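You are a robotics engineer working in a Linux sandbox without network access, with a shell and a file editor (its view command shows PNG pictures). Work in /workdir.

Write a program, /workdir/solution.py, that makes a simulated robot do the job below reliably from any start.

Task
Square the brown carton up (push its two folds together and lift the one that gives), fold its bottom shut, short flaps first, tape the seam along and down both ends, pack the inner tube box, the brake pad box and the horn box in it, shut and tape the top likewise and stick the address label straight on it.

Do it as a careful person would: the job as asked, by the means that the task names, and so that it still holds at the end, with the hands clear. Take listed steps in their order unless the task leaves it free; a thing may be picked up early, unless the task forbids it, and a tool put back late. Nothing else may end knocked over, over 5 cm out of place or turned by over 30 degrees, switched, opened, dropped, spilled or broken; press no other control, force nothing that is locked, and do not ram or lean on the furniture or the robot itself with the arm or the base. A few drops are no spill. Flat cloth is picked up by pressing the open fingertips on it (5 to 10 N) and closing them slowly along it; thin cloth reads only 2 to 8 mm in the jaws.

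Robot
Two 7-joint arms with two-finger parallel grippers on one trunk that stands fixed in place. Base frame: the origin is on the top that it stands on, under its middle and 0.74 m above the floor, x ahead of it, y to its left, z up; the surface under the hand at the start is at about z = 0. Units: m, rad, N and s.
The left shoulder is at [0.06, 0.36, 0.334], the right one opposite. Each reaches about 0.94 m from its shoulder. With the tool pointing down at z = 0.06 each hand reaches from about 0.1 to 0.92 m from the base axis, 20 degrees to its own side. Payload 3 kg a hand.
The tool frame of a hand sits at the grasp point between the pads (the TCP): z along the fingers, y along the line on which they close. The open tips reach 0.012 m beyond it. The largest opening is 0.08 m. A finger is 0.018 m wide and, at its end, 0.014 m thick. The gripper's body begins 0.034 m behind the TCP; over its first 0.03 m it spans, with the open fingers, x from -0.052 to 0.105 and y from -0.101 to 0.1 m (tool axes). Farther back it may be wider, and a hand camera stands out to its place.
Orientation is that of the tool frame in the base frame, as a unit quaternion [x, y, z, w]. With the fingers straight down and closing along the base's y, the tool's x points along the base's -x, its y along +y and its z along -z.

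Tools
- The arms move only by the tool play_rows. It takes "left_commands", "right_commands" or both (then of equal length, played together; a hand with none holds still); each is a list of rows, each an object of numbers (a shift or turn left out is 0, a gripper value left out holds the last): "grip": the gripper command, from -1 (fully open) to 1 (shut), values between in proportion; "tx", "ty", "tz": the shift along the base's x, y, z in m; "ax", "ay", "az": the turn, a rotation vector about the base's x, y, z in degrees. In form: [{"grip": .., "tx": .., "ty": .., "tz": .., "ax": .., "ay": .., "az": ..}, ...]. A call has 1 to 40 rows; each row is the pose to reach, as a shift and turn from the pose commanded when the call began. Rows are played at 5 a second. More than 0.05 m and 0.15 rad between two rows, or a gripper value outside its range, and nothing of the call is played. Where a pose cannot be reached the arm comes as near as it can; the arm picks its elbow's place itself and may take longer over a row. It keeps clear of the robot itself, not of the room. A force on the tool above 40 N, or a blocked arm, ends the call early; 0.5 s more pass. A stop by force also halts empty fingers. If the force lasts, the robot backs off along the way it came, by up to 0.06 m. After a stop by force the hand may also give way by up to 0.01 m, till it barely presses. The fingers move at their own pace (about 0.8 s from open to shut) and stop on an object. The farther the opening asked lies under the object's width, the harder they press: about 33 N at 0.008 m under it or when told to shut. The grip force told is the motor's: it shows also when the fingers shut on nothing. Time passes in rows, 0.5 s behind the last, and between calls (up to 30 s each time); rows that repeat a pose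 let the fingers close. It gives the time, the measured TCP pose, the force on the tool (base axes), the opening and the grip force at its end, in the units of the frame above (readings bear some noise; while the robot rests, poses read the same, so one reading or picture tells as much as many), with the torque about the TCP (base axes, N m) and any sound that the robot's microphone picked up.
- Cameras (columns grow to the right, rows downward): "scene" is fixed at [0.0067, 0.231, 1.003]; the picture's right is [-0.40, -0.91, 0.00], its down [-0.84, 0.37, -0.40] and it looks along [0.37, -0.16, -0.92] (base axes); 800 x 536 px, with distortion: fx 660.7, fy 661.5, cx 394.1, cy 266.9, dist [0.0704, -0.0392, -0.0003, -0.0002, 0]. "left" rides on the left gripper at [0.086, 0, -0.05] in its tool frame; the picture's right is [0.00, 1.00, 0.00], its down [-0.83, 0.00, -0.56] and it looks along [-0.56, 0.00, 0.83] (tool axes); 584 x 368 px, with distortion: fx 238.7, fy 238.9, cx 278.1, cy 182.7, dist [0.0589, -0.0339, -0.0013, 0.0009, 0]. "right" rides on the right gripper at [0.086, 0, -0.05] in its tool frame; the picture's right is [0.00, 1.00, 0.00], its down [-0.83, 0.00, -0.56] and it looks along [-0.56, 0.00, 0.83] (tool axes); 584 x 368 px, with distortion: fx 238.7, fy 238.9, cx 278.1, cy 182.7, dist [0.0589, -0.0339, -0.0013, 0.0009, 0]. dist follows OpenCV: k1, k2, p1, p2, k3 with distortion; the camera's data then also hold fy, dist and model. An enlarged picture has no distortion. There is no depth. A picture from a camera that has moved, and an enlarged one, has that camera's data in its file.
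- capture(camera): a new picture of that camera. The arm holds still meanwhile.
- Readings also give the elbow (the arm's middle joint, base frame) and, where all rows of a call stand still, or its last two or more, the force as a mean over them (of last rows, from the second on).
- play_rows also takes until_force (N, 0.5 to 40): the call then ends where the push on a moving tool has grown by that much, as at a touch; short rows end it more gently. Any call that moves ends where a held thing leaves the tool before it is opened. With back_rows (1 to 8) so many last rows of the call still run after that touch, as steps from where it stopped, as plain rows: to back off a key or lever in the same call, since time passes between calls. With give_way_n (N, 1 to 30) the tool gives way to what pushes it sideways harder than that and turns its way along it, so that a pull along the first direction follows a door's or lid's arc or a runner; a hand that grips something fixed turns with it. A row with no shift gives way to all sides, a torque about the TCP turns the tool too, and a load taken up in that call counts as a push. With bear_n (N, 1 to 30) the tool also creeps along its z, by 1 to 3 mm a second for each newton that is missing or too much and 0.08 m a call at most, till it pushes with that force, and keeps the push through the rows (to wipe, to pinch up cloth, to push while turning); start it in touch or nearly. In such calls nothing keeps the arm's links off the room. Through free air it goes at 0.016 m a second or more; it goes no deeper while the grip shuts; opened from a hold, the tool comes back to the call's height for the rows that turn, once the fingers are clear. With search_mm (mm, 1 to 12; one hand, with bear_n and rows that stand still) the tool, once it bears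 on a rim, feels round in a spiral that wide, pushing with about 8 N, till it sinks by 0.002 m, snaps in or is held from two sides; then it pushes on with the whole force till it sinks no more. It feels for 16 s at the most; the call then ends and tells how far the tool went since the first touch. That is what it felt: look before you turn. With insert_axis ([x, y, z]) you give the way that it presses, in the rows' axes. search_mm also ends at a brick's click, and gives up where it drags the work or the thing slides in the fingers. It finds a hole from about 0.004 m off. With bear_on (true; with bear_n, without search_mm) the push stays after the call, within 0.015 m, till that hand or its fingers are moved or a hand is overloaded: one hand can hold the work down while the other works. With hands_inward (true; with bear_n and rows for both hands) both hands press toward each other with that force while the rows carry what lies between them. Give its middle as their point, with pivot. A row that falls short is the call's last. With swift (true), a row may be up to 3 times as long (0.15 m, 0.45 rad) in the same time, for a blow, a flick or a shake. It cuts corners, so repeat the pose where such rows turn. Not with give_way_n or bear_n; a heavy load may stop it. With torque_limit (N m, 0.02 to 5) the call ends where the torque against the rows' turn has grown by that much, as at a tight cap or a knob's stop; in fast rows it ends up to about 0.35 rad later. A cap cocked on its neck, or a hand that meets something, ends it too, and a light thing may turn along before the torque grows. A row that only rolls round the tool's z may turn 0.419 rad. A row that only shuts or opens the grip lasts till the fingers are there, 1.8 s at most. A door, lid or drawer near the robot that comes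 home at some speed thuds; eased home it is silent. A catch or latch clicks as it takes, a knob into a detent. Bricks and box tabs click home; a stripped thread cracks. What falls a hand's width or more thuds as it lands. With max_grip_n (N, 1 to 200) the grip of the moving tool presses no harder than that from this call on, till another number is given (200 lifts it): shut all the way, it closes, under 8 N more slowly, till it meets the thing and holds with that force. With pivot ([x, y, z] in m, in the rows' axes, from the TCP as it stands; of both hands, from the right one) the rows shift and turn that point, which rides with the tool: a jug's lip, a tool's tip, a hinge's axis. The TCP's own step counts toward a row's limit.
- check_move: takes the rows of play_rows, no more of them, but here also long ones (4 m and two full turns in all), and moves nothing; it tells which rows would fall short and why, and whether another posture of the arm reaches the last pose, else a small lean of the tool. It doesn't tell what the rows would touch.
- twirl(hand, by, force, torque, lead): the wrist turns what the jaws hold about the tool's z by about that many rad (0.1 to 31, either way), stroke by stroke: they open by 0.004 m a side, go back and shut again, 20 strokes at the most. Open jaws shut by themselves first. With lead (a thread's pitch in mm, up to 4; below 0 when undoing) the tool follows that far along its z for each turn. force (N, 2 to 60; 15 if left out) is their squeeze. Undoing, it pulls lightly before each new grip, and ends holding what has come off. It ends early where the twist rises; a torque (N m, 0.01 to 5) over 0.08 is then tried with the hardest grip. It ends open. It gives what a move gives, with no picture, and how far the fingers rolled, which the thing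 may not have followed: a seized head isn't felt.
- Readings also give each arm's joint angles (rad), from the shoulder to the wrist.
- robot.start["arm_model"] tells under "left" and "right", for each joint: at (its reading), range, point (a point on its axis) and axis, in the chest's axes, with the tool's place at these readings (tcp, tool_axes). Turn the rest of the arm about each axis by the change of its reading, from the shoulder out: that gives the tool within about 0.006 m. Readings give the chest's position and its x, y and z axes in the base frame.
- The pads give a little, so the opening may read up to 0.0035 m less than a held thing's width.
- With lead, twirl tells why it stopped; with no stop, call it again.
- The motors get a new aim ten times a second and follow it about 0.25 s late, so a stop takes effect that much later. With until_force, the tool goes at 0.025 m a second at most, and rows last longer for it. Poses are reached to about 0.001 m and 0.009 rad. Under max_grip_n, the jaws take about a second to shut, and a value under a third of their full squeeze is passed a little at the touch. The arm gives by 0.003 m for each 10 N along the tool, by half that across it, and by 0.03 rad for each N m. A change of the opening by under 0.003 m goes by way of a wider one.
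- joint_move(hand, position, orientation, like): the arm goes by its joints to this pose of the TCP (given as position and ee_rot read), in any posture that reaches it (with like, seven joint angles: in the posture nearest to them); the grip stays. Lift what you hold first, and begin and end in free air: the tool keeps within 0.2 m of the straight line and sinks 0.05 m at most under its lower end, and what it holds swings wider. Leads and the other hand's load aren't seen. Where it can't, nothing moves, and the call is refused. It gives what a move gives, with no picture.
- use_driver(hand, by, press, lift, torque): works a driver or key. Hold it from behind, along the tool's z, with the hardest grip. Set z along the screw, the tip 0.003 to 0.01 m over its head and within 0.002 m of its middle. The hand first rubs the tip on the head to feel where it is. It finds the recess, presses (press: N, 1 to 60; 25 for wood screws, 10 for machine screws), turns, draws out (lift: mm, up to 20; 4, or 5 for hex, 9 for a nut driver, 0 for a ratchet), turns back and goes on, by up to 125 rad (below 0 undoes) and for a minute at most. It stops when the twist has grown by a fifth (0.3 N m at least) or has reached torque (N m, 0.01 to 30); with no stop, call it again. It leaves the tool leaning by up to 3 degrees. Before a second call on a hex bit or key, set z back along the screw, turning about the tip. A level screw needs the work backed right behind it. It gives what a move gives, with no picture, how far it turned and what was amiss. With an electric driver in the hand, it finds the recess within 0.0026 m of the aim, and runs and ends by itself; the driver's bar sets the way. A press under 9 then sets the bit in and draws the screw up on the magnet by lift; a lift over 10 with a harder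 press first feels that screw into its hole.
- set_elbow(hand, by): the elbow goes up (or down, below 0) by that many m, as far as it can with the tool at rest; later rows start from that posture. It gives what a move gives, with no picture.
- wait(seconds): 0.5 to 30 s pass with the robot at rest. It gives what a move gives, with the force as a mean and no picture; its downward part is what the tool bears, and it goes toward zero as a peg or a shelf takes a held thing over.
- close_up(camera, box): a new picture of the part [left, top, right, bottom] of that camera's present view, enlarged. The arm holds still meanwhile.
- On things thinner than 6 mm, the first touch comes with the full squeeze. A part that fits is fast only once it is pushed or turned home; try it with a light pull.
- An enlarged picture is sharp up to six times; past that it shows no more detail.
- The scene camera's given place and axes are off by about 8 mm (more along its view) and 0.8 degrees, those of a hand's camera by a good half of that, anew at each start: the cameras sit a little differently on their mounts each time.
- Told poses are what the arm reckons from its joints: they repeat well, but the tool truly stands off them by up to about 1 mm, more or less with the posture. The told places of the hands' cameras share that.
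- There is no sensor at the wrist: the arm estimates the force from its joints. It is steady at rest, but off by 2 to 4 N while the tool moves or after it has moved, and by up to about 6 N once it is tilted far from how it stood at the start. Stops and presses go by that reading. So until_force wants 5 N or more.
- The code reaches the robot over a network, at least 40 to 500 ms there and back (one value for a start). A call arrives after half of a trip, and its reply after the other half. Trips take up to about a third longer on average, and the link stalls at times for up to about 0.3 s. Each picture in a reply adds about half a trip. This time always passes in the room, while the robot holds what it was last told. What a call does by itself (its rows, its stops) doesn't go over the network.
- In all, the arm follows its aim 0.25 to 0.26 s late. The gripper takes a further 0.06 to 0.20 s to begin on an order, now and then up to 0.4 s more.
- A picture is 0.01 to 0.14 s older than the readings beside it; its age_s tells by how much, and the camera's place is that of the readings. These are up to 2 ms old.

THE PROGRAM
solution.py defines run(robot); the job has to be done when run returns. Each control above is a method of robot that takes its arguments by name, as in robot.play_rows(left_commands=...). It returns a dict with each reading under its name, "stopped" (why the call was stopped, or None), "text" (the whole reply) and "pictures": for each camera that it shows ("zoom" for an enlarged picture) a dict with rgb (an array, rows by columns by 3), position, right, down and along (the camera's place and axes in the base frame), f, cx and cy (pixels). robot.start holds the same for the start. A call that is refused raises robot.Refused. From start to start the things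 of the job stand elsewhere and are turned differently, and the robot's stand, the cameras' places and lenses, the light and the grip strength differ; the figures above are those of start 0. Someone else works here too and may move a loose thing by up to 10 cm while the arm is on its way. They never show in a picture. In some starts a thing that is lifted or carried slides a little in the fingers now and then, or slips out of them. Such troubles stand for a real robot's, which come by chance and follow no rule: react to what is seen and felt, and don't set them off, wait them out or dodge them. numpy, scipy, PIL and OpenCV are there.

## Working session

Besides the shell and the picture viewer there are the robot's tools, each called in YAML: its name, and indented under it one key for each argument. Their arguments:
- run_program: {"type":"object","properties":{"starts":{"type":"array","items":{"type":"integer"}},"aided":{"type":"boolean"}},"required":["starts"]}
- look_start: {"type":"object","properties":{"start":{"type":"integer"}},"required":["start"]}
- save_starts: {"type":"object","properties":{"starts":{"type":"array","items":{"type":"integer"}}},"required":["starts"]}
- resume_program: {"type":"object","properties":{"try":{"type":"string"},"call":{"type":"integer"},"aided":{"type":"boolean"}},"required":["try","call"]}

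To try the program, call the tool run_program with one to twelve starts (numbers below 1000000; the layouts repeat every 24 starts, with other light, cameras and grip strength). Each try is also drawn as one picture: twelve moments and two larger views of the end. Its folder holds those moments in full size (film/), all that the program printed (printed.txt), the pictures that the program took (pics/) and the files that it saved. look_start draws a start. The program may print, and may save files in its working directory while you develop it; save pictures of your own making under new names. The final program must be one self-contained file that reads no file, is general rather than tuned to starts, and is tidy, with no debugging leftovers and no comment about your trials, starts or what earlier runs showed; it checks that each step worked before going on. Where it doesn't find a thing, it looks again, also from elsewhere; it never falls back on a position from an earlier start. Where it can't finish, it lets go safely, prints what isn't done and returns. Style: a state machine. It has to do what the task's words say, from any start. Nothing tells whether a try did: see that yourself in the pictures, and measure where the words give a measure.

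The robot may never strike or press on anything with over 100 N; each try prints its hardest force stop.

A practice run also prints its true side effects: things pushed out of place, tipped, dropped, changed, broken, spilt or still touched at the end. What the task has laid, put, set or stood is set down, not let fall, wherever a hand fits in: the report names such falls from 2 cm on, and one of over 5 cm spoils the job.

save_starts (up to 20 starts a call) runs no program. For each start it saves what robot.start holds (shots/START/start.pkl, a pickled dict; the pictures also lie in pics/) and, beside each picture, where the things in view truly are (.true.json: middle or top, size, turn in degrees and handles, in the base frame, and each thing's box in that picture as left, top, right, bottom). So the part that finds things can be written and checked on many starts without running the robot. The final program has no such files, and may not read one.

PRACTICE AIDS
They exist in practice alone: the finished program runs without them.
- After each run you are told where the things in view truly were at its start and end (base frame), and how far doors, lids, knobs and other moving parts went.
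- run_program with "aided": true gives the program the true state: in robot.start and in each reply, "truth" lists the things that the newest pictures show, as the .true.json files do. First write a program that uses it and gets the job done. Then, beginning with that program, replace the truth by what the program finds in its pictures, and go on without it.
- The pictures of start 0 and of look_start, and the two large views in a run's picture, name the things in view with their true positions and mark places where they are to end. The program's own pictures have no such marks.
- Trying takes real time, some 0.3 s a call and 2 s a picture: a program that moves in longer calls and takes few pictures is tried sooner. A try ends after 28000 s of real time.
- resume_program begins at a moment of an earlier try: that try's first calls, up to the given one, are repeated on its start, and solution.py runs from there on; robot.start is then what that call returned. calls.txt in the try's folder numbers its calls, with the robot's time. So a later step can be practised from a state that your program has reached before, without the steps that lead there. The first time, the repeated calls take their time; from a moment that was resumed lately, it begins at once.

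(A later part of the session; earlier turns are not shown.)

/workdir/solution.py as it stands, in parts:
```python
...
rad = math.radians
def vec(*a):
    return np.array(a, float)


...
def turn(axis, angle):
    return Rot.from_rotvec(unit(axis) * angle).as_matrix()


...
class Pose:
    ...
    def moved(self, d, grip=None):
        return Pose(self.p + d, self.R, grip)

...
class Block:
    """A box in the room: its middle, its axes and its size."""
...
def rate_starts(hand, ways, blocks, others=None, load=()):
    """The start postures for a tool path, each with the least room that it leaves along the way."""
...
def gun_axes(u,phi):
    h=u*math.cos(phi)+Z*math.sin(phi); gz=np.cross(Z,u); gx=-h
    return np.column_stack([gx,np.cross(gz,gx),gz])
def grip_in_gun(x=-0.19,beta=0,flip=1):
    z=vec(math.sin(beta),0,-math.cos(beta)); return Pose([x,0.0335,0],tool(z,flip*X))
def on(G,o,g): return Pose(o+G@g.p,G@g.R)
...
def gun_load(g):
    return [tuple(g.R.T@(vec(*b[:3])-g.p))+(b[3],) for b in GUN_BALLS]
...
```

run_program:
  starts: [23]
  aided: true

```text
start 23: the program crashed; ended at 17 s after 11 calls; force stops 0; side effects: pc gun is still touched; picture: runs/013_start23/film.png
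truly, at the start (base frame, m): brown carton middle [0.24, 0.208, 0.002], turned -79.0 degrees; inner tube box middle [0.432, 0.603, 0.025], turned -115.0 degrees; brown carton inside top [0.196, 0.199, 0.084], turned -79.0 degrees; brake pad box middle [0.185, 0.534, 0.015], turned -157.0 degrees; horn box middle [0.372, 0.449, 0.023], turned -98.0 degrees; address label middle [0.482, 0.434, 0.075], turned -89.0 degrees; carton leaflet middle [0.601, 0.129, 0.133], turned -92.0 degrees; brown carton back top flap middle [0.361, 0.069, 0.011], turned to 0.0 degrees (shut 90.0, open 0.0); label feeder middle [0.508, 0.435, 0.038], turned -89.0 degrees; brown carton back wall middle [0.271, 0.051, 0.011], turned to 178.0 degrees (shut 90.0, open 0.0); brown carton front top flap middle [0.33, 0.226, 0.002], turned to 0.0 degrees (shut 90.0, open 0.0); red tape gun middle [0.279, -0.175, 0.029], turned -13.0 degrees; brown carton left top flap middle [0.319, 0.26, 0.008], turned to 0.0 degrees (shut 90.0, open 0.0)
truly, at the end (base frame, m): brown carton middle [0.24, 0.208, 0.002], turned -79.0 degrees; inner tube box middle [0.432, 0.603, 0.025], turned -115.0 degrees; brown carton inside top [0.196, 0.199, 0.084], turned -79.0 degrees; brake pad box middle [0.185, 0.534, 0.015], turned -157.0 degrees; horn box middle [0.372, 0.449, 0.023], turned -98.0 degrees; address label middle [0.482, 0.434, 0.075], turned -89.0 degrees; red tape gun middle [0.329, -0.175, 0.16], turned -13.0 degrees; brown carton right wall middle [0.278, 0.017, 0.005], turned to 2.0 degrees (shut 90.0, open 0.0); brown carton right bottom flap middle [0.192, 0.0, 0.005], turned to -0.0 degrees (shut 90.0, open 0.0); brown carton back wall middle [0.271, 0.051, 0.011], turned to 178.0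 degrees (shut 90.0, open 0.0); brown carton back bottom flap middle [0.182, 0.033, 0.011], turned to 0.0 degrees (shut 90.0, open 0.0); brown carton right top flap middle [0.364, 0.034, 0.005], turned to -0.0 degrees (shut 90.0, open 0.0); brown carton back top flap middle [0.361, 0.069, 0.011], turned to 0.0 degrees (shut 90.0, open 0.0); label feeder middle [0.508, 0.435, 0.038], turned -89.0 degrees; brown carton front bottom flap middle [0.15, 0.19, 0.002], turned to 0.0 degrees (shut 90.0, open 0.0); brown carton left top flap middle [0.319, 0.26, 0.008], turned to 0.0 degrees (shut 90.0, open 0.0)
truly, parts that move: brown carton back top flap turns from 90 (shut) to 0 (open) degrees: 0 at the start, 0 to 0 on the way, 0 at the end; brown carton back wall turns from 90 (shut) to 0 (open) degrees: 178 at the start, 178 to 178 on the way, 178 at the end; brown carton front top flap turns from 90 (shut) to 0 (open) degrees: 0 at the start, 0 to 0 on the way, 0 at the end; brown carton left top flap turns from 90 (shut) to 0 (open) degrees: 0 at the start, 0 to 0 on the way, 0 at the end; brown carton right bottom flap turns from 90 (shut) to 0 (open) degrees: -0 at the start, -0 to -0 on the way, -0 at the end; brown carton back bottom flap turns from 90 (shut) to 0 (open) degrees: 0 at the start, 0 to 0 on the way, 0 at the end; brown carton front bottom flap turns from 90 (shut) to 0 (open) degrees: 0 at the start, 0 to 0 on the way, 0 at the end; brown carton left bottom flap turns from 90 (shut) to 0 (open) degrees: 0 at the start, 0 to 0 on the way, 0 at the end
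approach right room 0.009 [-0.065  0.153  0.989  2.676  2.808 -0.401 -1.688]
[at] t=5.9 | r p=[ 0.228 -0.181  0.028] err=[-0.  -0.4 -0.7] f=[1.1, 1.5, -1.9] w=0.0801
shut t=7 F=[-0.7, 0.8, -0.5] M=[0.01, -0.39, -0.17] w=0.0219 gf=40 off(gun mm)=[-0.  1.  1.] 
lift t=9 F=[0.6, 1.3, -4.9] M=[-0.11, 0.6, -0.09] w=0.0219 gf=40 off(gun mm)=[-1.  0.  1.] 
lift t=11 F=[0.0, 0.4, -4.7] M=[0.17, 0.26, 0.01] w=0.0219 gf=39 off(gun mm)=[0. 0. 0.] 
approach right room 0.013 [0.197 0.651 0.644 1.787 0.737 1.947 0.632]
REFUSED it found no way there; nothing moved
REFUSED it found no way there; nothing moved
EXTRA ['right hand out of reach, approached as far as the arm can: row 1 (row 1: joint 5, 6 at its end (1 is at the shoulder); short by 0.031 m and 0.0 rad)']
REFUSED it found no way there; nothing moved
EXTRA ['right hand out of reach, approached as far as the arm can: row 1 (row 1: joint 5, 6 at its end (1 is at the shoulder); short by 0.029 m and 0.0 rad)']
Traceback (most recent call last):
  File "solution.py", line 493, in run
    a.approach('right',[[on(gun_axes(u,rad(f)),vec(0.28,y,z),g) for f,y,z in ((80,0.08,0.1),(80,0.08,0.02),(80,-0.02,0.02),(130,-0.02,0.02))]])
    ~~~~~~~~~~^^^^^^^^^^^^^^^^^^^^^^^^^^^^^^^^^^^^^^^^^^^^^^^^^^^^^^^^^^^^^^^^^^^^^^^^^^^^^^^^^^^^^^^^^^^^^^^^^^^^^^^^^^^^^^^^^^^^^^^^^^^^^^^^^
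  File "solution.py", line 429, in approach
    self.travel(hand, ways[0], q)
    ~~~~~~~~~~~^^^^^^^^^^^^^^^^^^
  File "solution.py", line 421, in travel
    raise Trouble("the %s arm cannot get there" % hand)
<run_path>.Trouble: the right arm cannot get there
```

```bash
cd /workdir; cat > tmp/s3.py <<'E'
exec(open('/workdir/solution.py').read())
for name,c,yaw in [(0,(0.334,-0.341),-1),(1,(0.312,-0.344),-20),(10,(0.371,-0.185),1),(21,(0.335,-0.399),14),(22,(0.334,-0.393),-23),(23,(0.279,-0.175),-13),(12,(0.328,-0.4),28),('x',(0.28,-0.36),0)]:
    G=turn(Z,rad(yaw)); o=vec(*c,0.029)+G@vec(0.1415,-0.0505,0)
    out=[]
    for flip in (-1,1):
      for beta in (-30,-15,0,15,30):
        P=on(G,o,grip_in_gun(-0.19,rad(beta),flip))
        q,room=rate_starts('right',[P.moved(-0.05*P.R[:,2]),P,P.moved(0.05*Z+0.05*X)],{})
        nat=(q[:,5]>0.1) if len(q) else []
        out.append('%4.0f/%4.0f'%(1e3*room[nat].max() if np.any(nat) else -99,1e3*room.max() if len(q) else -99))
    print(name,' '.join(out))
E
python3 tmp/s3.py
```

```text
0   56/  56   21/  21  -99/   5  -23/ -21  -99/ -99   40/  40    1/   1  -99/  35  -23/ -20  -99/ -99
1   40/  40    5/   5  -99/  -3  -99/ -43  -99/ -99   25/  25  -11/   0  -99/  24  -99/ -29  -99/ -99
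10   81/  81   60/  60   32/  32   27/  43   20/  20   49/  49   44/  44   14/  19   14/  65   21/  21
21   48/  48   29/  29  -99/  28    4/   9  -99/ -99   42/  42   28/  28  -99/  34    3/   8  -99/ -99
22   57/  57   23/  23  -99/   9  -26/ -19  -99/ -99   39/  39    7/   7  -99/  35  -46/  11  -99/ -99
23   44/  44   19/  19  -99/  30  -99/  37  -99/  26   28/  28   18/  18  -99/  37  -99/  37  -99/  26
12   41/  41   24/  24  -99/  32  -99/  23   -1/   6   54/  54   25/  25  -99/  33  -99/  23  -23/   6
x   14/  14  -99/ -15  -99/ -43  -99/ -99  -99/ -99    8/   8  -99/   6  -99/   4  -99/ -99  -99/ -99
```

```bash
cd /workdir; cat > tmp/s4.py <<'E'
exec(open('/workdir/solution.py').read())
def tape_path(c,u,top,g):
    L=0.131
    W=[(-L-0.03,top-0.055,95),(-L,top+0.012,95),(-0.06,top+0.012,85),(0.06,top+0.012,70),(L,top+0.012,40),(L+0.02,top-0.055,30)]
    return [on(gun_axes(u,rad(f)),vec(c[0],c[1],z)+u*s,g) for s,z,f in W]
def leaf(x): return Block(vec(x+0.03,0,0.102),turn(Z,rad(-90))@turn(X,rad(58.7)),[0.8,0.31,0.1])
B={'leaf':leaf(0.585)}
for beta,x in ((-25,-0.225),(-15,-0.21),(0,-0.19),(20,-0.2)):
  for flip in (1,-1):
    g=grip_in_gun(x,rad(beta),flip); out=[]
    for c in ((0.22,0.0),(0.26,0.0),(0.3,0.0),(0.26,-0.06),(0.26,0.06)):
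        row=[]
        for psi in (-90,-102):
            u=turn(Z,rad(psi))@X; v=[]
            for top in (0.105,0.185):
                q,room=rate_starts('right',tape_path(c,u,top,g),B,None,gun_load(g)); v.append(room.max() if len(q) else -0.099)
            row.append('%3.0f'%(1e3*max(-0.099,min(v))))
        out.append('/'.join(row))
    print(beta,flip,'   '.join(out))
E
time python3 tmp/s4.py
```

```text
-25 1   6/-72    26/-34     0/-18    27/-24    25/-19
-25 -1  28/-20    34/ 17     0/-18    34/ 17    34/ 17
-15 1   5/-69    26/-35    -6/-17    27/-26    25/-18
-15 -1  40/-20    28/ 17    -6/-17    28/ 17    28/ 17
0 1  -1/-62    25/-34    -2/ -2    26/-27    25/-14
0 -1  50/-20    33/ 20    -2/ -2    33/ 31    33/ 30
20 1   2/-30    25/-19    25/  9    26/-20    25/  6
20 -1  49/-20    53/ 20    36/ 52    48/ 28    56/ 30
real	0m8.727s
user	0m8.054s
sys	0m0.661s
```

```bash
cd /workdir; ls; ls dev tmp runs; cat build.sh
```

```text
__pycache__
build.sh
dev
pics
runs
shots
solution.py
start0
tmp
dev:
core.py
dbg.py
e1.py
e2.py
e3.py
e4.py
e5.py
e6.py
kin.py
nav.py
plan.py

runs:
003_start0
004_start22
005_start0
006_start0
007_start0
008_start9
009_start9
010_start12
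011_start23
012_start22
013_start23

tmp:
camlib.py
lib0.py
m.png
m0.png
m1.png
mont.py
s1.py
s2.py
s3.py
s4.py
#!/bin/bash
cd /workdir; cat dev/core.py dev/kin.py dev/nav.py dev/dbg.py "$@" > solution.py; python3 -m py_compile solution.py
```

```bash
cd /workdir; cat dev/core.py; cat dev/kin.py
```

```text
import math
import numpy as np
import cv2
from scipy.spatial.transform import Rotation as Rot

X, Y, Z = np.eye(3)
HANDS = ("left", "right")
OPEN, SHUT = -1.0, 1.0
rad = math.radians


def vec(*a):
    return np.array(a, float)


def unit(v):
    v = np.asarray(v, float)
    return v / np.linalg.norm(v)


def turn(axis, angle):
    return Rot.from_rotvec(unit(axis) * angle).as_matrix()


def rotvec(R):
    return Rot.from_matrix(R).as_rotvec()


def tool(z, x):
    """Tool axes with the fingers along z and the camera's side toward x."""
    z = unit(z)
    x = unit(np.asarray(x, float) - z * np.dot(x, z))
    return np.column_stack([x, np.cross(z, x), z])


def gap(width):
    """The gripper command for this opening."""
    return float(np.clip(1 - width / 0.04, -1, 1))


class Pose:
    def __init__(self, p, R, grip=None):
        self.p, self.R, self.grip = np.array(p, float), np.array(R, float), grip

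    def moved(self, d, grip=None):
        return Pose(self.p + d, self.R, grip)

    def toward(self, other, t):
        R = Rot.from_rotvec(rotvec(other.R @ self.R.T) * t).as_matrix() @ self.R
        return Pose(self.p + (other.p - self.p) * t, R, other.grip)


CAM_AT = vec(0.086, 0, -0.05)
CAM_AXES = Rot.from_matrix(np.array([[0, 1, 0], [-0.827, 0, -0.5622], [-0.5622, 0, 0.827]]).T).as_matrix()


def view_pose(eye, target, right):
    along = unit(np.subtract(target, eye))
    right = unit(np.asarray(right, float) - along * np.dot(right, along))
    R = np.column_stack([right, np.cross(along, right), along]) @ CAM_AXES.T
    return Pose(np.asarray(eye) - R @ CAM_AT, R)


class Arms:
    """Both arms, commanded by poses in the base frame."""

    def __init__(self, robot):
        self.robot = robot
        self.reply = robot.start
        self.aim = {h: self.pose(h) for h in HANDS}

    def pose(self, hand):
        return Pose(self.reply[hand + "_position"], Rot.from_quat(self.reply[hand + "_ee_rot"]).as_matrix())

    def force(self, hand):
        return np.array(self.reply[hand + "_wrist_force"])

    def width(self, hand):
        return self.reply[hand + "_width"]

    def joints(self, hand):
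        return np.array(self.reply[hand + "_joint angles"])

    def sync(self, *hands):
        for h in hands or HANDS:
            self.aim[h] = self.pose(h)

    def rows(self, hand, poses):
        start, out = self.aim[hand], []
        for q in poses:
            row = dict(zip(("tx", "ty", "tz"), map(float, q.p - start.p)))
            row.update(zip(("ax", "ay", "az"), map(float, np.degrees(rotvec(q.R @ start.R.T)))))
            if q.grip is not None:
                row["grip"] = float(q.grip)
            out.append(row)
        return out

    def play(self, paths, **options):
        """Play one pose a row; gives why it stopped, or None."""
        count = len(next(iter(paths.values())))
        for i in range(0, count, 40):
            args = {h + "_commands": self.rows(h, p[i:i + 40]) for h, p in paths.items()}
            self.reply = self.robot.play_rows(**args, **options)
            if self.reply["stopped"]:
                self.sync()
                return self.reply["stopped"]
            for h, p in paths.items():
                self.aim[h] = p[i:i + 40][-1]
            extra = [l for l in self.reply['text'].split('chest axes')[-1].split('\n')[1:] + [l for l in self.reply['text'].split('\n') if 'short' in l] if 'so far' not in l]
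            if extra: print('EXTRA', extra)
        return None

    def move(self, step=0.04, spin=0.13, hold=0, left=None, right=None, **options):
        """Go through waypoints on straight lines, both hands in step."""
        ways = {h: w if isinstance(w, list) else [w] for h, w in (("left", left), ("right", right)) if w is not None}
        paths = {h: [] for h in ways}
        last = {h: self.aim[h] for h in ways}
        for i in range(max(map(len, ways.values()))):
            goal = {h: w[min(i, len(w) - 1)] for h, w in ways.items()}
            n = max(max(np.linalg.norm(goal[h].p - last[h].p) / step,
                        np.linalg.norm(rotvec(goal[h].R @ last[h].R.T)) / spin) for h in ways)
            n = max(1, math.ceil(n - 1e-6))
            for h in ways:
                paths[h] += [last[h].toward(goal[h], (k + 1) / n) for k in range(n)]
            last = goal
        for h in ways:
            paths[h] += [paths[h][-1]] * hold
        return self.play(paths, **options)

    def grip(self, hand, value, **options):
        return self.play({hand: [self.aim[hand].moved(0, value)]}, **options)

    def swing(self, hand, pose, like=None):
        args = dict(hand=hand, position=pose.p.tolist(), orientation=Rot.from_matrix(pose.R).as_quat().tolist())
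        if like is not None:
            args["like"] = [float(a) for a in like]
        self.reply = self.robot.joint_move(**args)
        self.aim[hand] = self.pose(hand) if self.reply["stopped"] else Pose(pose.p, pose.R)
        return self.reply["stopped"]


# Arm geometry. Joint readings are mapped onto the usual link frames of the arm.
SHOULDER = {"left": vec(0.06, 0.36, 0.334), "right": vec(0.06, -0.36, 0.334)}
UPPER, FORE, CRANK, WRIST, HAND = 0.316, 0.384, 0.0825, 0.088, 0.2072
JOINT_LO = vec(-2.862, -1.728, -2.862, 0.105, -2.862, -0.576, -3.648)
JOINT_HI = vec(2.862, 1.728, 2.862, 3.037, 2.862, 3.124, 2.077)
MIRROR, FLIP = np.diag([1.0, -1.0, 1.0]), np.diag([-1.0, 1.0, -1.0])


def _rot(axis, q):
    c, s = np.cos(q), np.sin(q)
    R = np.zeros(np.shape(q) + (3, 3))
    i, j = (axis + 1) % 3, (axis + 2) % 3
    R[..., axis, axis] = 1
    R[..., i, i], R[..., i, j], R[..., j, i], R[..., j, j] = c, -s, s, c
    return R


def links(q):
    """Origin and axes of the right arm's seven links and of its tool, from the shoulder, for q (..., 7)."""
    o = np.zeros(q.shape[:-1] + (3,))
    R1 = _rot(2, q[..., 0])
    R2 = R1 @ _rot(1, q[..., 1])
    R3 = R2 @ _rot(2, q[..., 2])
    elbow = R3 @ vec(CRANK, 0, UPPER)
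    R4 = R3 @ _rot(1, q[..., 3])
    wrist = elbow + R4 @ vec(-CRANK, 0, FORE)
    R5 = R4 @ _rot(2, q[..., 4])
    R6 = R5 @ _rot(1, q[..., 5] - math.pi)
    flange = wrist + R6 @ vec(WRIST, 0, 0)
    R7 = R6 @ _rot(2, -q[..., 6]) @ FLIP
    return [(o, R1), (o, R2), (o, R3), (elbow, R4), (wrist, R5), (wrist, R6), (flange + R7[..., 2] * HAND, R7)]


def as_right(hand, pose):
    """A tool pose from the shoulder; the left arm's is mirrored so that one model serves both."""
    p, R = pose.p - SHOULDER[hand], pose.R
    return (MIRROR @ p, MIRROR @ R @ MIRROR) if hand == "left" else (p, R)


def forward(hand, q):
    p, R = links(np.asarray(q, float))[-1]
    if hand == "left":
        p, R = MIRROR @ p, MIRROR @ R @ MIRROR
    return Pose(p + SHOULDER[hand], R)


def follow(hand, q, poses):
    """The joints (len(poses), n, 7) along a tool path from n start postures, moving the joints least."""
    out = []
    for pose in poses:
        p, R = as_right(hand, pose)
        for _ in range(3):
            L = links(q)
            tcp, axes = L[-1]
            spin = np.stack([M[..., k] for (_, M), k in zip(L, (2, 1, 2, 1, 2, 1, 2))], -2)
            arms = tcp[:, None] - np.stack([o for o, _ in L], -2)
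            J = np.concatenate([np.cross(spin, arms), spin], -1)
            error = np.concatenate([p - tcp, 0.5 * np.cross(axes, R[None], axis=1).sum(-1)], -1)
            step = np.linalg.solve(J.swapaxes(1, 2) @ J + 1e-5 * np.eye(6), error[..., None])
            q = q + np.clip((J @ step)[..., 0], -0.4, 0.4)
        lost = np.linalg.norm(links(q)[-1][0] - p, axis=-1) > 0.002
        q = np.where(lost[:, None], JOINT_HI + 1, q)
        out.append(q)
    return np.array(out)


def postures(hand, pose, spacing=0.04):
    """The joint solutions (n, 7) for a tool pose, sampled along the last joint."""
    p, R = as_right(hand, pose)
    q7 = np.arange(JOINT_LO[6], JOINT_HI[6], spacing)
    R6 = R @ FLIP @ _rot(2, q7)
    wrist = p - HAND * R[:, 2] - WRIST * R6[..., 0]
    la, lb = math.hypot(CRANK, UPPER), math.hypot(CRANK, FORE)
    out = []
    with np.errstate(invalid="ignore"):
        q4 = math.atan2(CRANK, UPPER) + math.atan2(CRANK, FORE) + np.arccos(
            (np.sum(wrist ** 2, -1) - la ** 2 - lb ** 2) / (2 * la * lb))
        v4 = _rot(1, -q4) @ vec(CRANK, 0, UPPER) + vec(-CRANK, 0, FORE)
        v6 = np.einsum("nij,ni->nj", R6, wrist)
        mid, half = np.arctan2(-v6[:, 0], v6[:, 2]), np.arccos(v4[:, 2] / np.hypot(v6[:, 0], v6[:, 2]))
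        for b in (mid + half, mid - half):
            w = np.einsum("nij,nj->ni", _rot(1, b), v6)
            q5 = np.arctan2(0, v4[:, 0]) - np.arctan2(w[:, 1], w[:, 0])
            R3 = R6 @ _rot(1, -b) @ _rot(2, -q5) @ _rot(1, -q4)
            for s in (1, -1):
                q = np.stack([np.arctan2(s * R3[:, 1, 2], s * R3[:, 0, 2]), s * np.arccos(np.clip(R3[:, 2, 2], -1, 1)),
                              np.arctan2(s * R3[:, 2, 1], -s * R3[:, 2, 0]), q4, q5, b + math.pi, q7], -1)
                out.append(JOINT_LO + (q - JOINT_LO) % (2 * math.pi))
    out = np.concatenate(out)
    return out[np.all(out <= JOINT_HI, -1)]


# Balls (x, y, z, radius) that cover the links; keyed by the link's number, 6 is the hand.
BALLS = {
    0: [(0, 0, -0.28, 0.1), (0, 0, -0.19, 0.07), (0, 0, -0.11, 0.07), (0, 0.06, 0, 0.07), (0, -0.06, 0, 0.07)],
    2: [(0, 0, 0.09, 0.07), (0, 0, 0.16, 0.062), (0, 0, 0.22, 0.062), (0.04, 0, 0.28, 0.07),
        (CRANK, 0.055, UPPER, 0.06), (CRANK, -0.055, UPPER, 0.06)],
    3: [(-0.05, 0, 0.04, 0.068), (-CRANK, 0, 0.11, 0.06), (-CRANK, 0, 0.17, 0.058)],
    4: [(0, 0.05, -0.16, 0.04), (0, 0.075, -0.11, 0.038), (0, 0.08, -0.06, 0.04), (0, 0.07, 0, 0.055)],
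    5: [(0, 0, 0, 0.052), (0.045, 0, 0, 0.05), (WRIST, 0, 0.04, 0.047), (WRIST, 0, -0.02, 0.047),
        (WRIST, 0, -0.07, 0.047)],
    6: [(0, y, z, 0.025) for y in (-0.082, -0.04, 0, 0.04, 0.082) for z in (-0.055, -0.09)]
    + [(0.092, 0, -0.067, 0.025), (0.055, 0, -0.085, 0.012), (-0.04, 0, -0.064, 0.024),
       (-0.06, 0.06, -0.125, 0.022), (-0.06, -0.06, -0.125, 0.022)],
}
FINGER_BALLS = [(0, y, 0, 0.014) for y in (-0.047, 0, 0.047)]
POLE = np.array([(0.018 - 0.2 * z, 0, z, 0.022) for z in np.arange(0.09, 1.0, 0.035)]
                + [(x, 0, 0.06, 0.045) for x in (-0.05, 0, 0.05)])


def balls(hand, q, load=()):
    """Centres (..., n, 3), radii and link numbers of an arm's balls; those of a load count as link 7."""
    L, centres, radii, owner = links(q), [], [], []
    for k, group in list(BALLS.items()) + ([(7, load)] if len(load) else []):
        b = np.array(group, float)
        if hand == "left" and k >= 4:
            b[:, 1] *= -1
        o, R = L[min(k, 6)]
        centres.append(o[..., None, :] + b[:, :3] @ R.swapaxes(-1, -2))
        radii.append(b[:, 3])
        owner.append(np.full(len(b), k))
    centres = np.concatenate(centres, -2)
    if hand == "left":
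        centres = centres @ MIRROR
    return centres + SHOULDER[hand], np.concatenate(radii), np.concatenate(owner)


def ball_gap(a, ra, b, rb):
    square = (a * a).sum(-1)[..., None] + (b * b).sum(-1)[..., None, :] - 2 * a @ b.swapaxes(-1, -2)
    return (np.sqrt(np.maximum(square, 0)) - ra[:, None] - rb).min((-1, -2))


class Block:
    """A box in the room: its middle, its axes and its size."""

    def __init__(self, p, R, size):
        self.p, self.R, self.size = np.array(p, float), np.array(R, float), np.array(size, float)

    def at(self, *local):
        return self.p + self.R @ vec(*local)

    def distance(self, points):
        d = np.abs((points - self.p) @ self.R) - self.size / 2
        return np.linalg.norm(np.maximum(d, 0), axis=-1) + np.minimum(d.max(-1), 0)


def clearances(hand, q, blocks, others=None, load=()):
    """How much room (m) postures q (..., 7) leave, by kind; a joint's distance to its stop counts at 0.2 m/rad."""
    c, r, k = balls(hand, q, load)

    def pair(one, two):
        return ball_gap(c[..., one, :], r[one], c[..., two, :], r[two])

    moving, arm = k > 0, (k > 0) & (k < 6)
    room = {"joints": 0.2 * np.minimum(q - JOINT_LO, JOINT_HI - q).min(-1),
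            "self": np.minimum(np.minimum(pair(k >= 4, k == 0), pair(k >= 6, (k == 2) | (k == 3))) - 0.01,
                               pair(k >= 6, k == 4) + 0.015),
            "pole": ball_gap(c[..., moving, :], r[moving], POLE[:, :3], POLE[:, 3]),
            "table": (c[..., arm, 2] - r[arm]).min(-1) - 0.02,
            "wall": (0.74 - c[..., 0] - r).min(-1)}
    for name, block in blocks.items():
        room[name] = (block.distance(c[..., moving, :]) - r[moving]).min(-1)
    if others is not None:
        room["other arm"] = ball_gap(c[..., moving, :], r[moving], *others) - 0.01
    return room


def least(room):
    return np.min(list(room.values()), 0)


def dense(ways, step=0.04, spin=0.13):
    out = [ways[0]]
    for a, b in zip(ways, ways[1:]):
        n = max(1, math.ceil(max(np.linalg.norm(a.p - b.p) / step, np.linalg.norm(rotvec(b.R @ a.R.T)) / spin)))
        out += [a.toward(b, (i + 1) / n) for i in range(n)]
    return out


def rate_starts(hand, ways, blocks, others=None, load=()):
    """The start postures for a tool path, each with the least room that it leaves along the way."""
    q = postures(hand, ways[0])
    q = q[least(clearances(hand, q, blocks, others, load)) > -0.03]
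    if not len(q):
        return q, np.zeros(0)
    return q, least(clearances(hand, follow(hand, q, dense(ways)), blocks, others, load)).min(0)
```

```bash
cd /workdir; cat dev/nav.py; cat dev/dbg.py; cat dev/e5.py; cat dev/e4.py
```

```text
class Trouble(Exception):
    """A step did not work."""


def other(hand):
    return HANDS[hand == "left"]


class Mover(Arms):
    """Arms that know the room: they choose postures and swing between them without touching anything."""

    def __init__(self, robot):
        super().__init__(robot)
        self.blocks = {}
        self.load = {h: [] for h in HANDS}
        self.random = np.random.default_rng(0)

    def others(self, hand):
        h = other(hand)
        return balls(h, self.joints(h), self.load[h] + FINGER_BALLS)[:2]

    def free_room(self, hand, q):
        """The room that postures leave in free air, fingers and load included."""
        load = self.load[hand] + FINGER_BALLS
        c, r, _ = balls(hand, q, load)
        room = clearances(hand, q, self.blocks, self.others(hand), load)
        room["joints"] = room["joints"] + 0.02
        return np.minimum(least(room), (c[..., 5:, 2] - r[5:]).min(-1))

    def rate(self, hand, ways, touching=(), alone=False):
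        blocks = {n: b for n, b in self.blocks.items() if n not in touching}
        return rate_starts(hand, ways, blocks, None if alone else self.others(hand), self.load[hand])

    def choose(self, hand, options, touching=(), alone=False, enough=0.04):
        """The best of several tool paths with its start posture and its room."""
        best = (-np.inf, None, None, -1.0)
        for ways in options:
            q, room = self.rate(hand, ways, touching, alone)
            if len(q):
                merit = np.minimum(room, enough) + 0.1 * np.minimum(room, 0.1) - 0.004 * np.linalg.norm(q - self.joints(hand), axis=1)
                i = merit.argmax()
                if merit[i] > best[0]:
                    best = (merit[i], ways, q[i], room[i])
        return best[1:]

    def line_room(self, hand, a, b):
        """The least room on straight joint paths from a to b (both (..., 7))."""
        t = np.linspace(0, 1, 25).reshape((-1,) + (1,) * max(np.ndim(a), np.ndim(b)))
        q = a + (b - a) * t
        tcp = links(q)[-1][0]
        stray = np.linalg.norm(tcp - tcp[0] - (tcp[-1] - tcp[0]) * t, axis=-1).max(0) > 0.19
        sinks = tcp[..., 2].min(0) < np.minimum(tcp[0, ..., 2], tcp[-1, ..., 2]) - 0.045
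        return np.where(stray | sinks, -1.0, self.free_room(hand, q).min(0))

    def route(self, hand, goal):
        """Postures to swing through, the goal last."""
        start = self.joints(hand)
        need = min(0.025, self.free_room(hand, np.array([start, goal])).min() - 0.004)
        if self.line_room(hand, start, goal) >= need:
            return [goal]
        sides = [[[start]], [[goal]]]
        for spread in (0.3, 0.5, 0.7, 0.9, 0.5, 0.9):
            t = self.random.uniform(0.1, 0.9, (400, 1))
            vias = np.clip(start + (goal - start) * t + self.random.normal(0, spread, (400, 7)), JOINT_LO + 0.1, JOINT_HI - 0.1)
            vias = vias[self.free_room(hand, vias) > 0.04][:60]
            reached = [{}, {}]
            for side, chains in zip(reached, sides):
                ends = np.array([c[-1] for c in chains])
                for pick in (np.zeros(len(vias), int), np.linalg.norm(vias[:, None] - ends, axis=-1).argmin(1)):
                    for i in np.flatnonzero(self.line_room(hand, ends[pick], vias) >= need):
                        side.setdefault(i, chains[pick[i]] + [vias[i]])
            found = [reached[0][i] + reached[1][i][-2::-1] for i in reached[0] if i in reached[1]]
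            if found:
                return min(found, key=lambda c: np.linalg.norm(np.diff(c, axis=0), axis=1).sum())[1:]
            for side, chains in zip(reached, sides):
                chains += side.values()
        raise Trouble("no free way for the %s arm" % hand)

    def travel(self, hand, pose, goal):
        """Swing through free air to a pose, in the posture goal."""
        for _ in range(3):
            try:
                chain = self.route(hand, goal)
                for q in chain:
                    if self.swing(hand, pose if q is chain[-1] else forward(hand, q), q):
                        raise Trouble("the %s arm met something" % hand)
                return
            except self.robot.Refused as why:
                print("REFUSED", why)
                self.sync(hand)
                self.move(**{hand: self.aim[hand].moved(0.03 * Z)})
        raise Trouble("the %s arm cannot get there" % hand)

    def approach(self, hand, options, touching=(), alone=False, need=0.0):
        """Go to the start of the best of these tool paths, in a posture that can follow it; gives that path."""
        ways, q, room = self.choose(hand, options, touching, alone)
        print('approach', hand, 'room %.3f' % room, q)
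        if room < need:
            raise Trouble("out of the %s arm's reach" % hand)
        self.travel(hand, ways[0], q)
        return ways

np.set_printoptions(precision=3, suppress=True, linewidth=200)
def show(a, tag='', hands=HANDS, st=None):
    r=a.reply
    s='[%s] t=%.1f'%(tag,r['clock'])
    for h in hands:
        s+=' | %s p=%s err=%s f=%s w=%.4f'%(h[0],np.array(r[h+'_position']),np.round((np.array(r[h+'_position'])-a.aim[h].p)*1000,1),r[h+'_wrist_force'],r[h+'_width'])
    if r['stopped']: s+=' STOP:'+str(r['stopped'])
    print(s)
def truth(r):
    return {t['name']:t for t in r.get('truth',[])}
def ctruth(r,tag=''):
    T=truth(r); s=tag
    for n,t in T.items():
        if n=='brown carton': s+=' C%s yaw%s tilt%s sz%s'%(t['centre'],t['yaw'],t['tilt'],t['size'])
        elif n.startswith('brown carton') and 'now' in t: s+=' '+''.join(w[0] if w!='bottom' else 'B' for w in n.split()[2:])+'=%d'%t['now']
    print(s)
def snap(a,tag='',cam='scene'):
    r=a.robot.capture(camera=cam); ctruth(r,tag); return r
def gun_axes(u,phi):
    h=u*math.cos(phi)+Z*math.sin(phi); gz=np.cross(Z,u); gx=-h
    return np.column_stack([gx,np.cross(gz,gx),gz])
def grip_in_gun(x=-0.19,beta=0,flip=1):
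    z=vec(math.sin(beta),0,-math.cos(beta)); return Pose([x,0.0335,0],tool(z,flip*X))
def on(G,o,g): return Pose(o+G@g.p,G@g.R)
def gtruth(a,tag,g,hand='right'):
    t=truth(a.reply).get('red tape gun'); P=a.pose(hand); G=P.R@g.R.T; o=P.p-G@g.p
    s='%s t=%.0f F=%s M=%s w=%.4f gf=%.0f'%(tag,a.reply['clock'],a.reply[hand+'_wrist_force'],a.reply[hand+'_moment'],a.width(hand),a.reply[hand+'_grip_force'])
    if t: s+=' off(gun mm)=%s'%np.round(G.T@(vec(*t['centre'])-o-G@vec(-0.1415,0.0505,0))*1e3)
    print(s,a.reply['stopped'] or '')
def zoom_at(a,cam,P,size):
    pic=a.robot.start['pictures'].get(cam) if cam=='scene' else None
    if pic is None:
        h=a.pose(cam); R=h.R@CAM_AXES; pic=dict(position=h.p+h.R@CAM_AT,right=R[:,0],down=R[:,1],along=R[:,2],f=238.7,cx=280,cy=183); W,H=584,368
    else: H,W=pic['rgb'].shape[:2]
    d=np.asarray(P)-pic['position']; z=d@pic['along']; u=pic['f']*(d@pic['right'])/z+pic['cx']; v=pic['f']*(d@pic['down'])/z+pic['cy']
    w=pic['f']*size/z/2; h=w*H/W
    r=a.robot.close_up(camera=cam,box=[int(max(0,u-w)),int(max(0,v-h)),int(min(W,u+w)),int(min(H,v+h))])
    return r
def blocks_from_truth(a):
    for n,t in truth(a.reply).items():
        if 'size' not in t or 'centre' not in t or n.startswith('brown') or n.startswith('address'): continue
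        R=turn(Z,rad(t['yaw'])); c=vec(*t['centre'])
        if n=='carton leaflet':
            a.blocks['leaflet']=Block(vec(c[0],c[1],0)+R@vec(0,0.03,0.102),R@turn(X,rad(58.7)),[0.43,0.31,0.1])
        else: a.blocks[{'red tape gun':'gun','label feeder':'feeder'}.get(n,n)]=Block(c,R,t['size'])
GUN_BALLS=[(0,0,0,0.03),(-0.04,0.025,0,0.035),(-0.103,0.06,0,0.06)]+[(x,0.0335,0,0.022) for x in (-0.22,-0.25,-0.28)]
def gun_load(g):
    return [tuple(g.R.T@(vec(*b[:3])-g.p))+(b[3],) for b in GUN_BALLS]
def run(robot):
    a=Mover(robot); blocks_from_truth(a)
    t=truth(a.reply)['red tape gun']
    G=turn(Z,rad(t['yaw'])); o=vec(*t['centre'])+G@vec(0.1415,-0.0505,0)
    g=grip_in_gun(-0.19,0,-1)
    P=on(G,o,g); u=-Y
    Q=on(gun_axes(u,rad(80)),vec(0.27,-0.05,0.1),g)
    w=a.approach('right',[[P.moved(0.08*Z),P,P.moved(0.1*Z+0.05*X)]],touching=['gun'])
    a.move(right=P); show(a,'at',['right'])
    a.grip('right',SHUT); gtruth(a,'shut',g)
    a.move(right=P.moved(0.03*Z),step=0.01,hold=3); gtruth(a,'lift',g)
    a.move(right=P.moved(0.1*Z+0.05*X),step=0.02,hold=3); gtruth(a,'lift',g)
    del a.blocks['gun']; a.load['right']=gun_load(g)
    a.approach('right',[[on(gun_axes(u,rad(f)),vec(0.28,y,z),g) for f,y,z in ((80,0.08,0.1),(80,0.08,0.02),(80,-0.02,0.02),(130,-0.02,0.02))]])
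    gtruth(a,'up',g); print(a.joints('right'))
    snap(a); gtruth(a,'up',g)
    a.grip('left',SHUT)
    w=a.approach('left',[[Pose([0.28,0.29,z],tool(-Z,x)) for z in (0.1,0.015)] for x in (X,-X,Y,-Y)])
    a.move(left=w[0].moved(-0.07*Z))
    a.move(left=w[1].moved(-0.005*Z),step=0.005,until_force=15); show(a,'hold',['left'])
    for z in (0.04,0.026,0.024,0.022,0.020,0.018):
        a.move(right=on(gun_axes(u,rad(80)),vec(0.28,0.08,z),g),step=0.02,hold=3); gtruth(a,'z%.3f'%z,g)
        if a.force('right')[2]>8+(-0): break
    zoom_at(a,'scene',[0.28,0.05,0.04],0.25)
    for y in (0.07,0.05,0.02,-0.02):
        a.move(right=on(gun_axes(u,rad(80)),vec(0.28,y,z),g),step=0.005,hold=3); gtruth(a,'y%.3f'%y,g)
    zoom_at(a,'scene',[0.28,0.03,0.04],0.25)
def run(robot):
    a=Arms(robot)
    T=truth(a.reply)
    c=vec(*T['brown carton']['centre']); c[2]=0
    e1=turn(Z,rad(T['brown carton']['yaw']))@X; e2=np.cross(Z,e1)
    def st(tag):
        T=truth(a.reply); c=T['brown carton']
        print(tag,'FL %.1f %.1f FR %.1f %.1f'%(-a.force('left')@e1,a.force('left')[2],a.force('right')@e1,a.force('right')[2]),'errR',np.round((a.pose('right').p-a.aim['right'].p)@np.c_[e1,Z]*1e3,1),'z %.3f'%c['centre'][2],'tilt',c['tilt'],'lw',T['brown carton left wall']['now'],a.reply['stopped'] or '')
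        return T['brown carton left wall']['now']
    def fp(edge,out,tilt):
        z=-Z*math.cos(tilt)-out*math.sin(tilt); R=tool(z,-e1)
        return Pose(edge-R@vec(0.009*np.sign(out@e1),0,0.012),R,SHUT)
    a.move(left=fp(c-0.135*e1+0.2*Z,-e1,0),right=[Pose([0.42,-0.1,0.32],a.aim['right'].R),fp(c+0.295*e1+0.2*Z,e1,0)])
    tl,tr,zl,zr=rad(8),rad(8),0.0035,0.0085
    L=c-0.115*e1; K=c+0.115*e1; Rr=c+0.275*e1
    a.move(left=[fp(L-0.01*e1+0.03*Z,-e1,tl),fp(L-0.01*e1+zl*Z,-e1,tl)],right=[fp(Rr+0.01*e1+0.03*Z,e1,tr),fp(Rr+0.01*e1+zr*Z,e1,tr)],step=0.02,hold=2); st('down')
    a.move(left=fp(L+0.007*e1+zl*Z,-e1,tl),right=fp(Rr-0.007*e1+zr*Z,e1,tr),step=0.003,hold=2); st('push')
    for al,d in ((6,.007),(12,.007),(20,.005),(30,.003),(40,0.002),(50,0.001),(60,0.0),(68,0.0)):
        al=rad(al)
        tl=min(rad(18),max(tl,al-rad(45)))
        a.move(left=fp(L+d*e1+zl*Z,-e1,tl),right=fp(K+(0.16*math.cos(al)-d)*e1+(0.003+0.16*math.sin(al))*Z,e1,tr),step=0.006,hold=2); st('al %d'%round(math.degrees(al)))
    snap(a)
    for k in range(4):
        a.move(right=a.aim['right'].moved(0.02*e1-0.005*Z),step=0.005,hold=2); st('rel')
    a.reply=robot.wait(seconds=10); st('wait')
    snap(a)
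```

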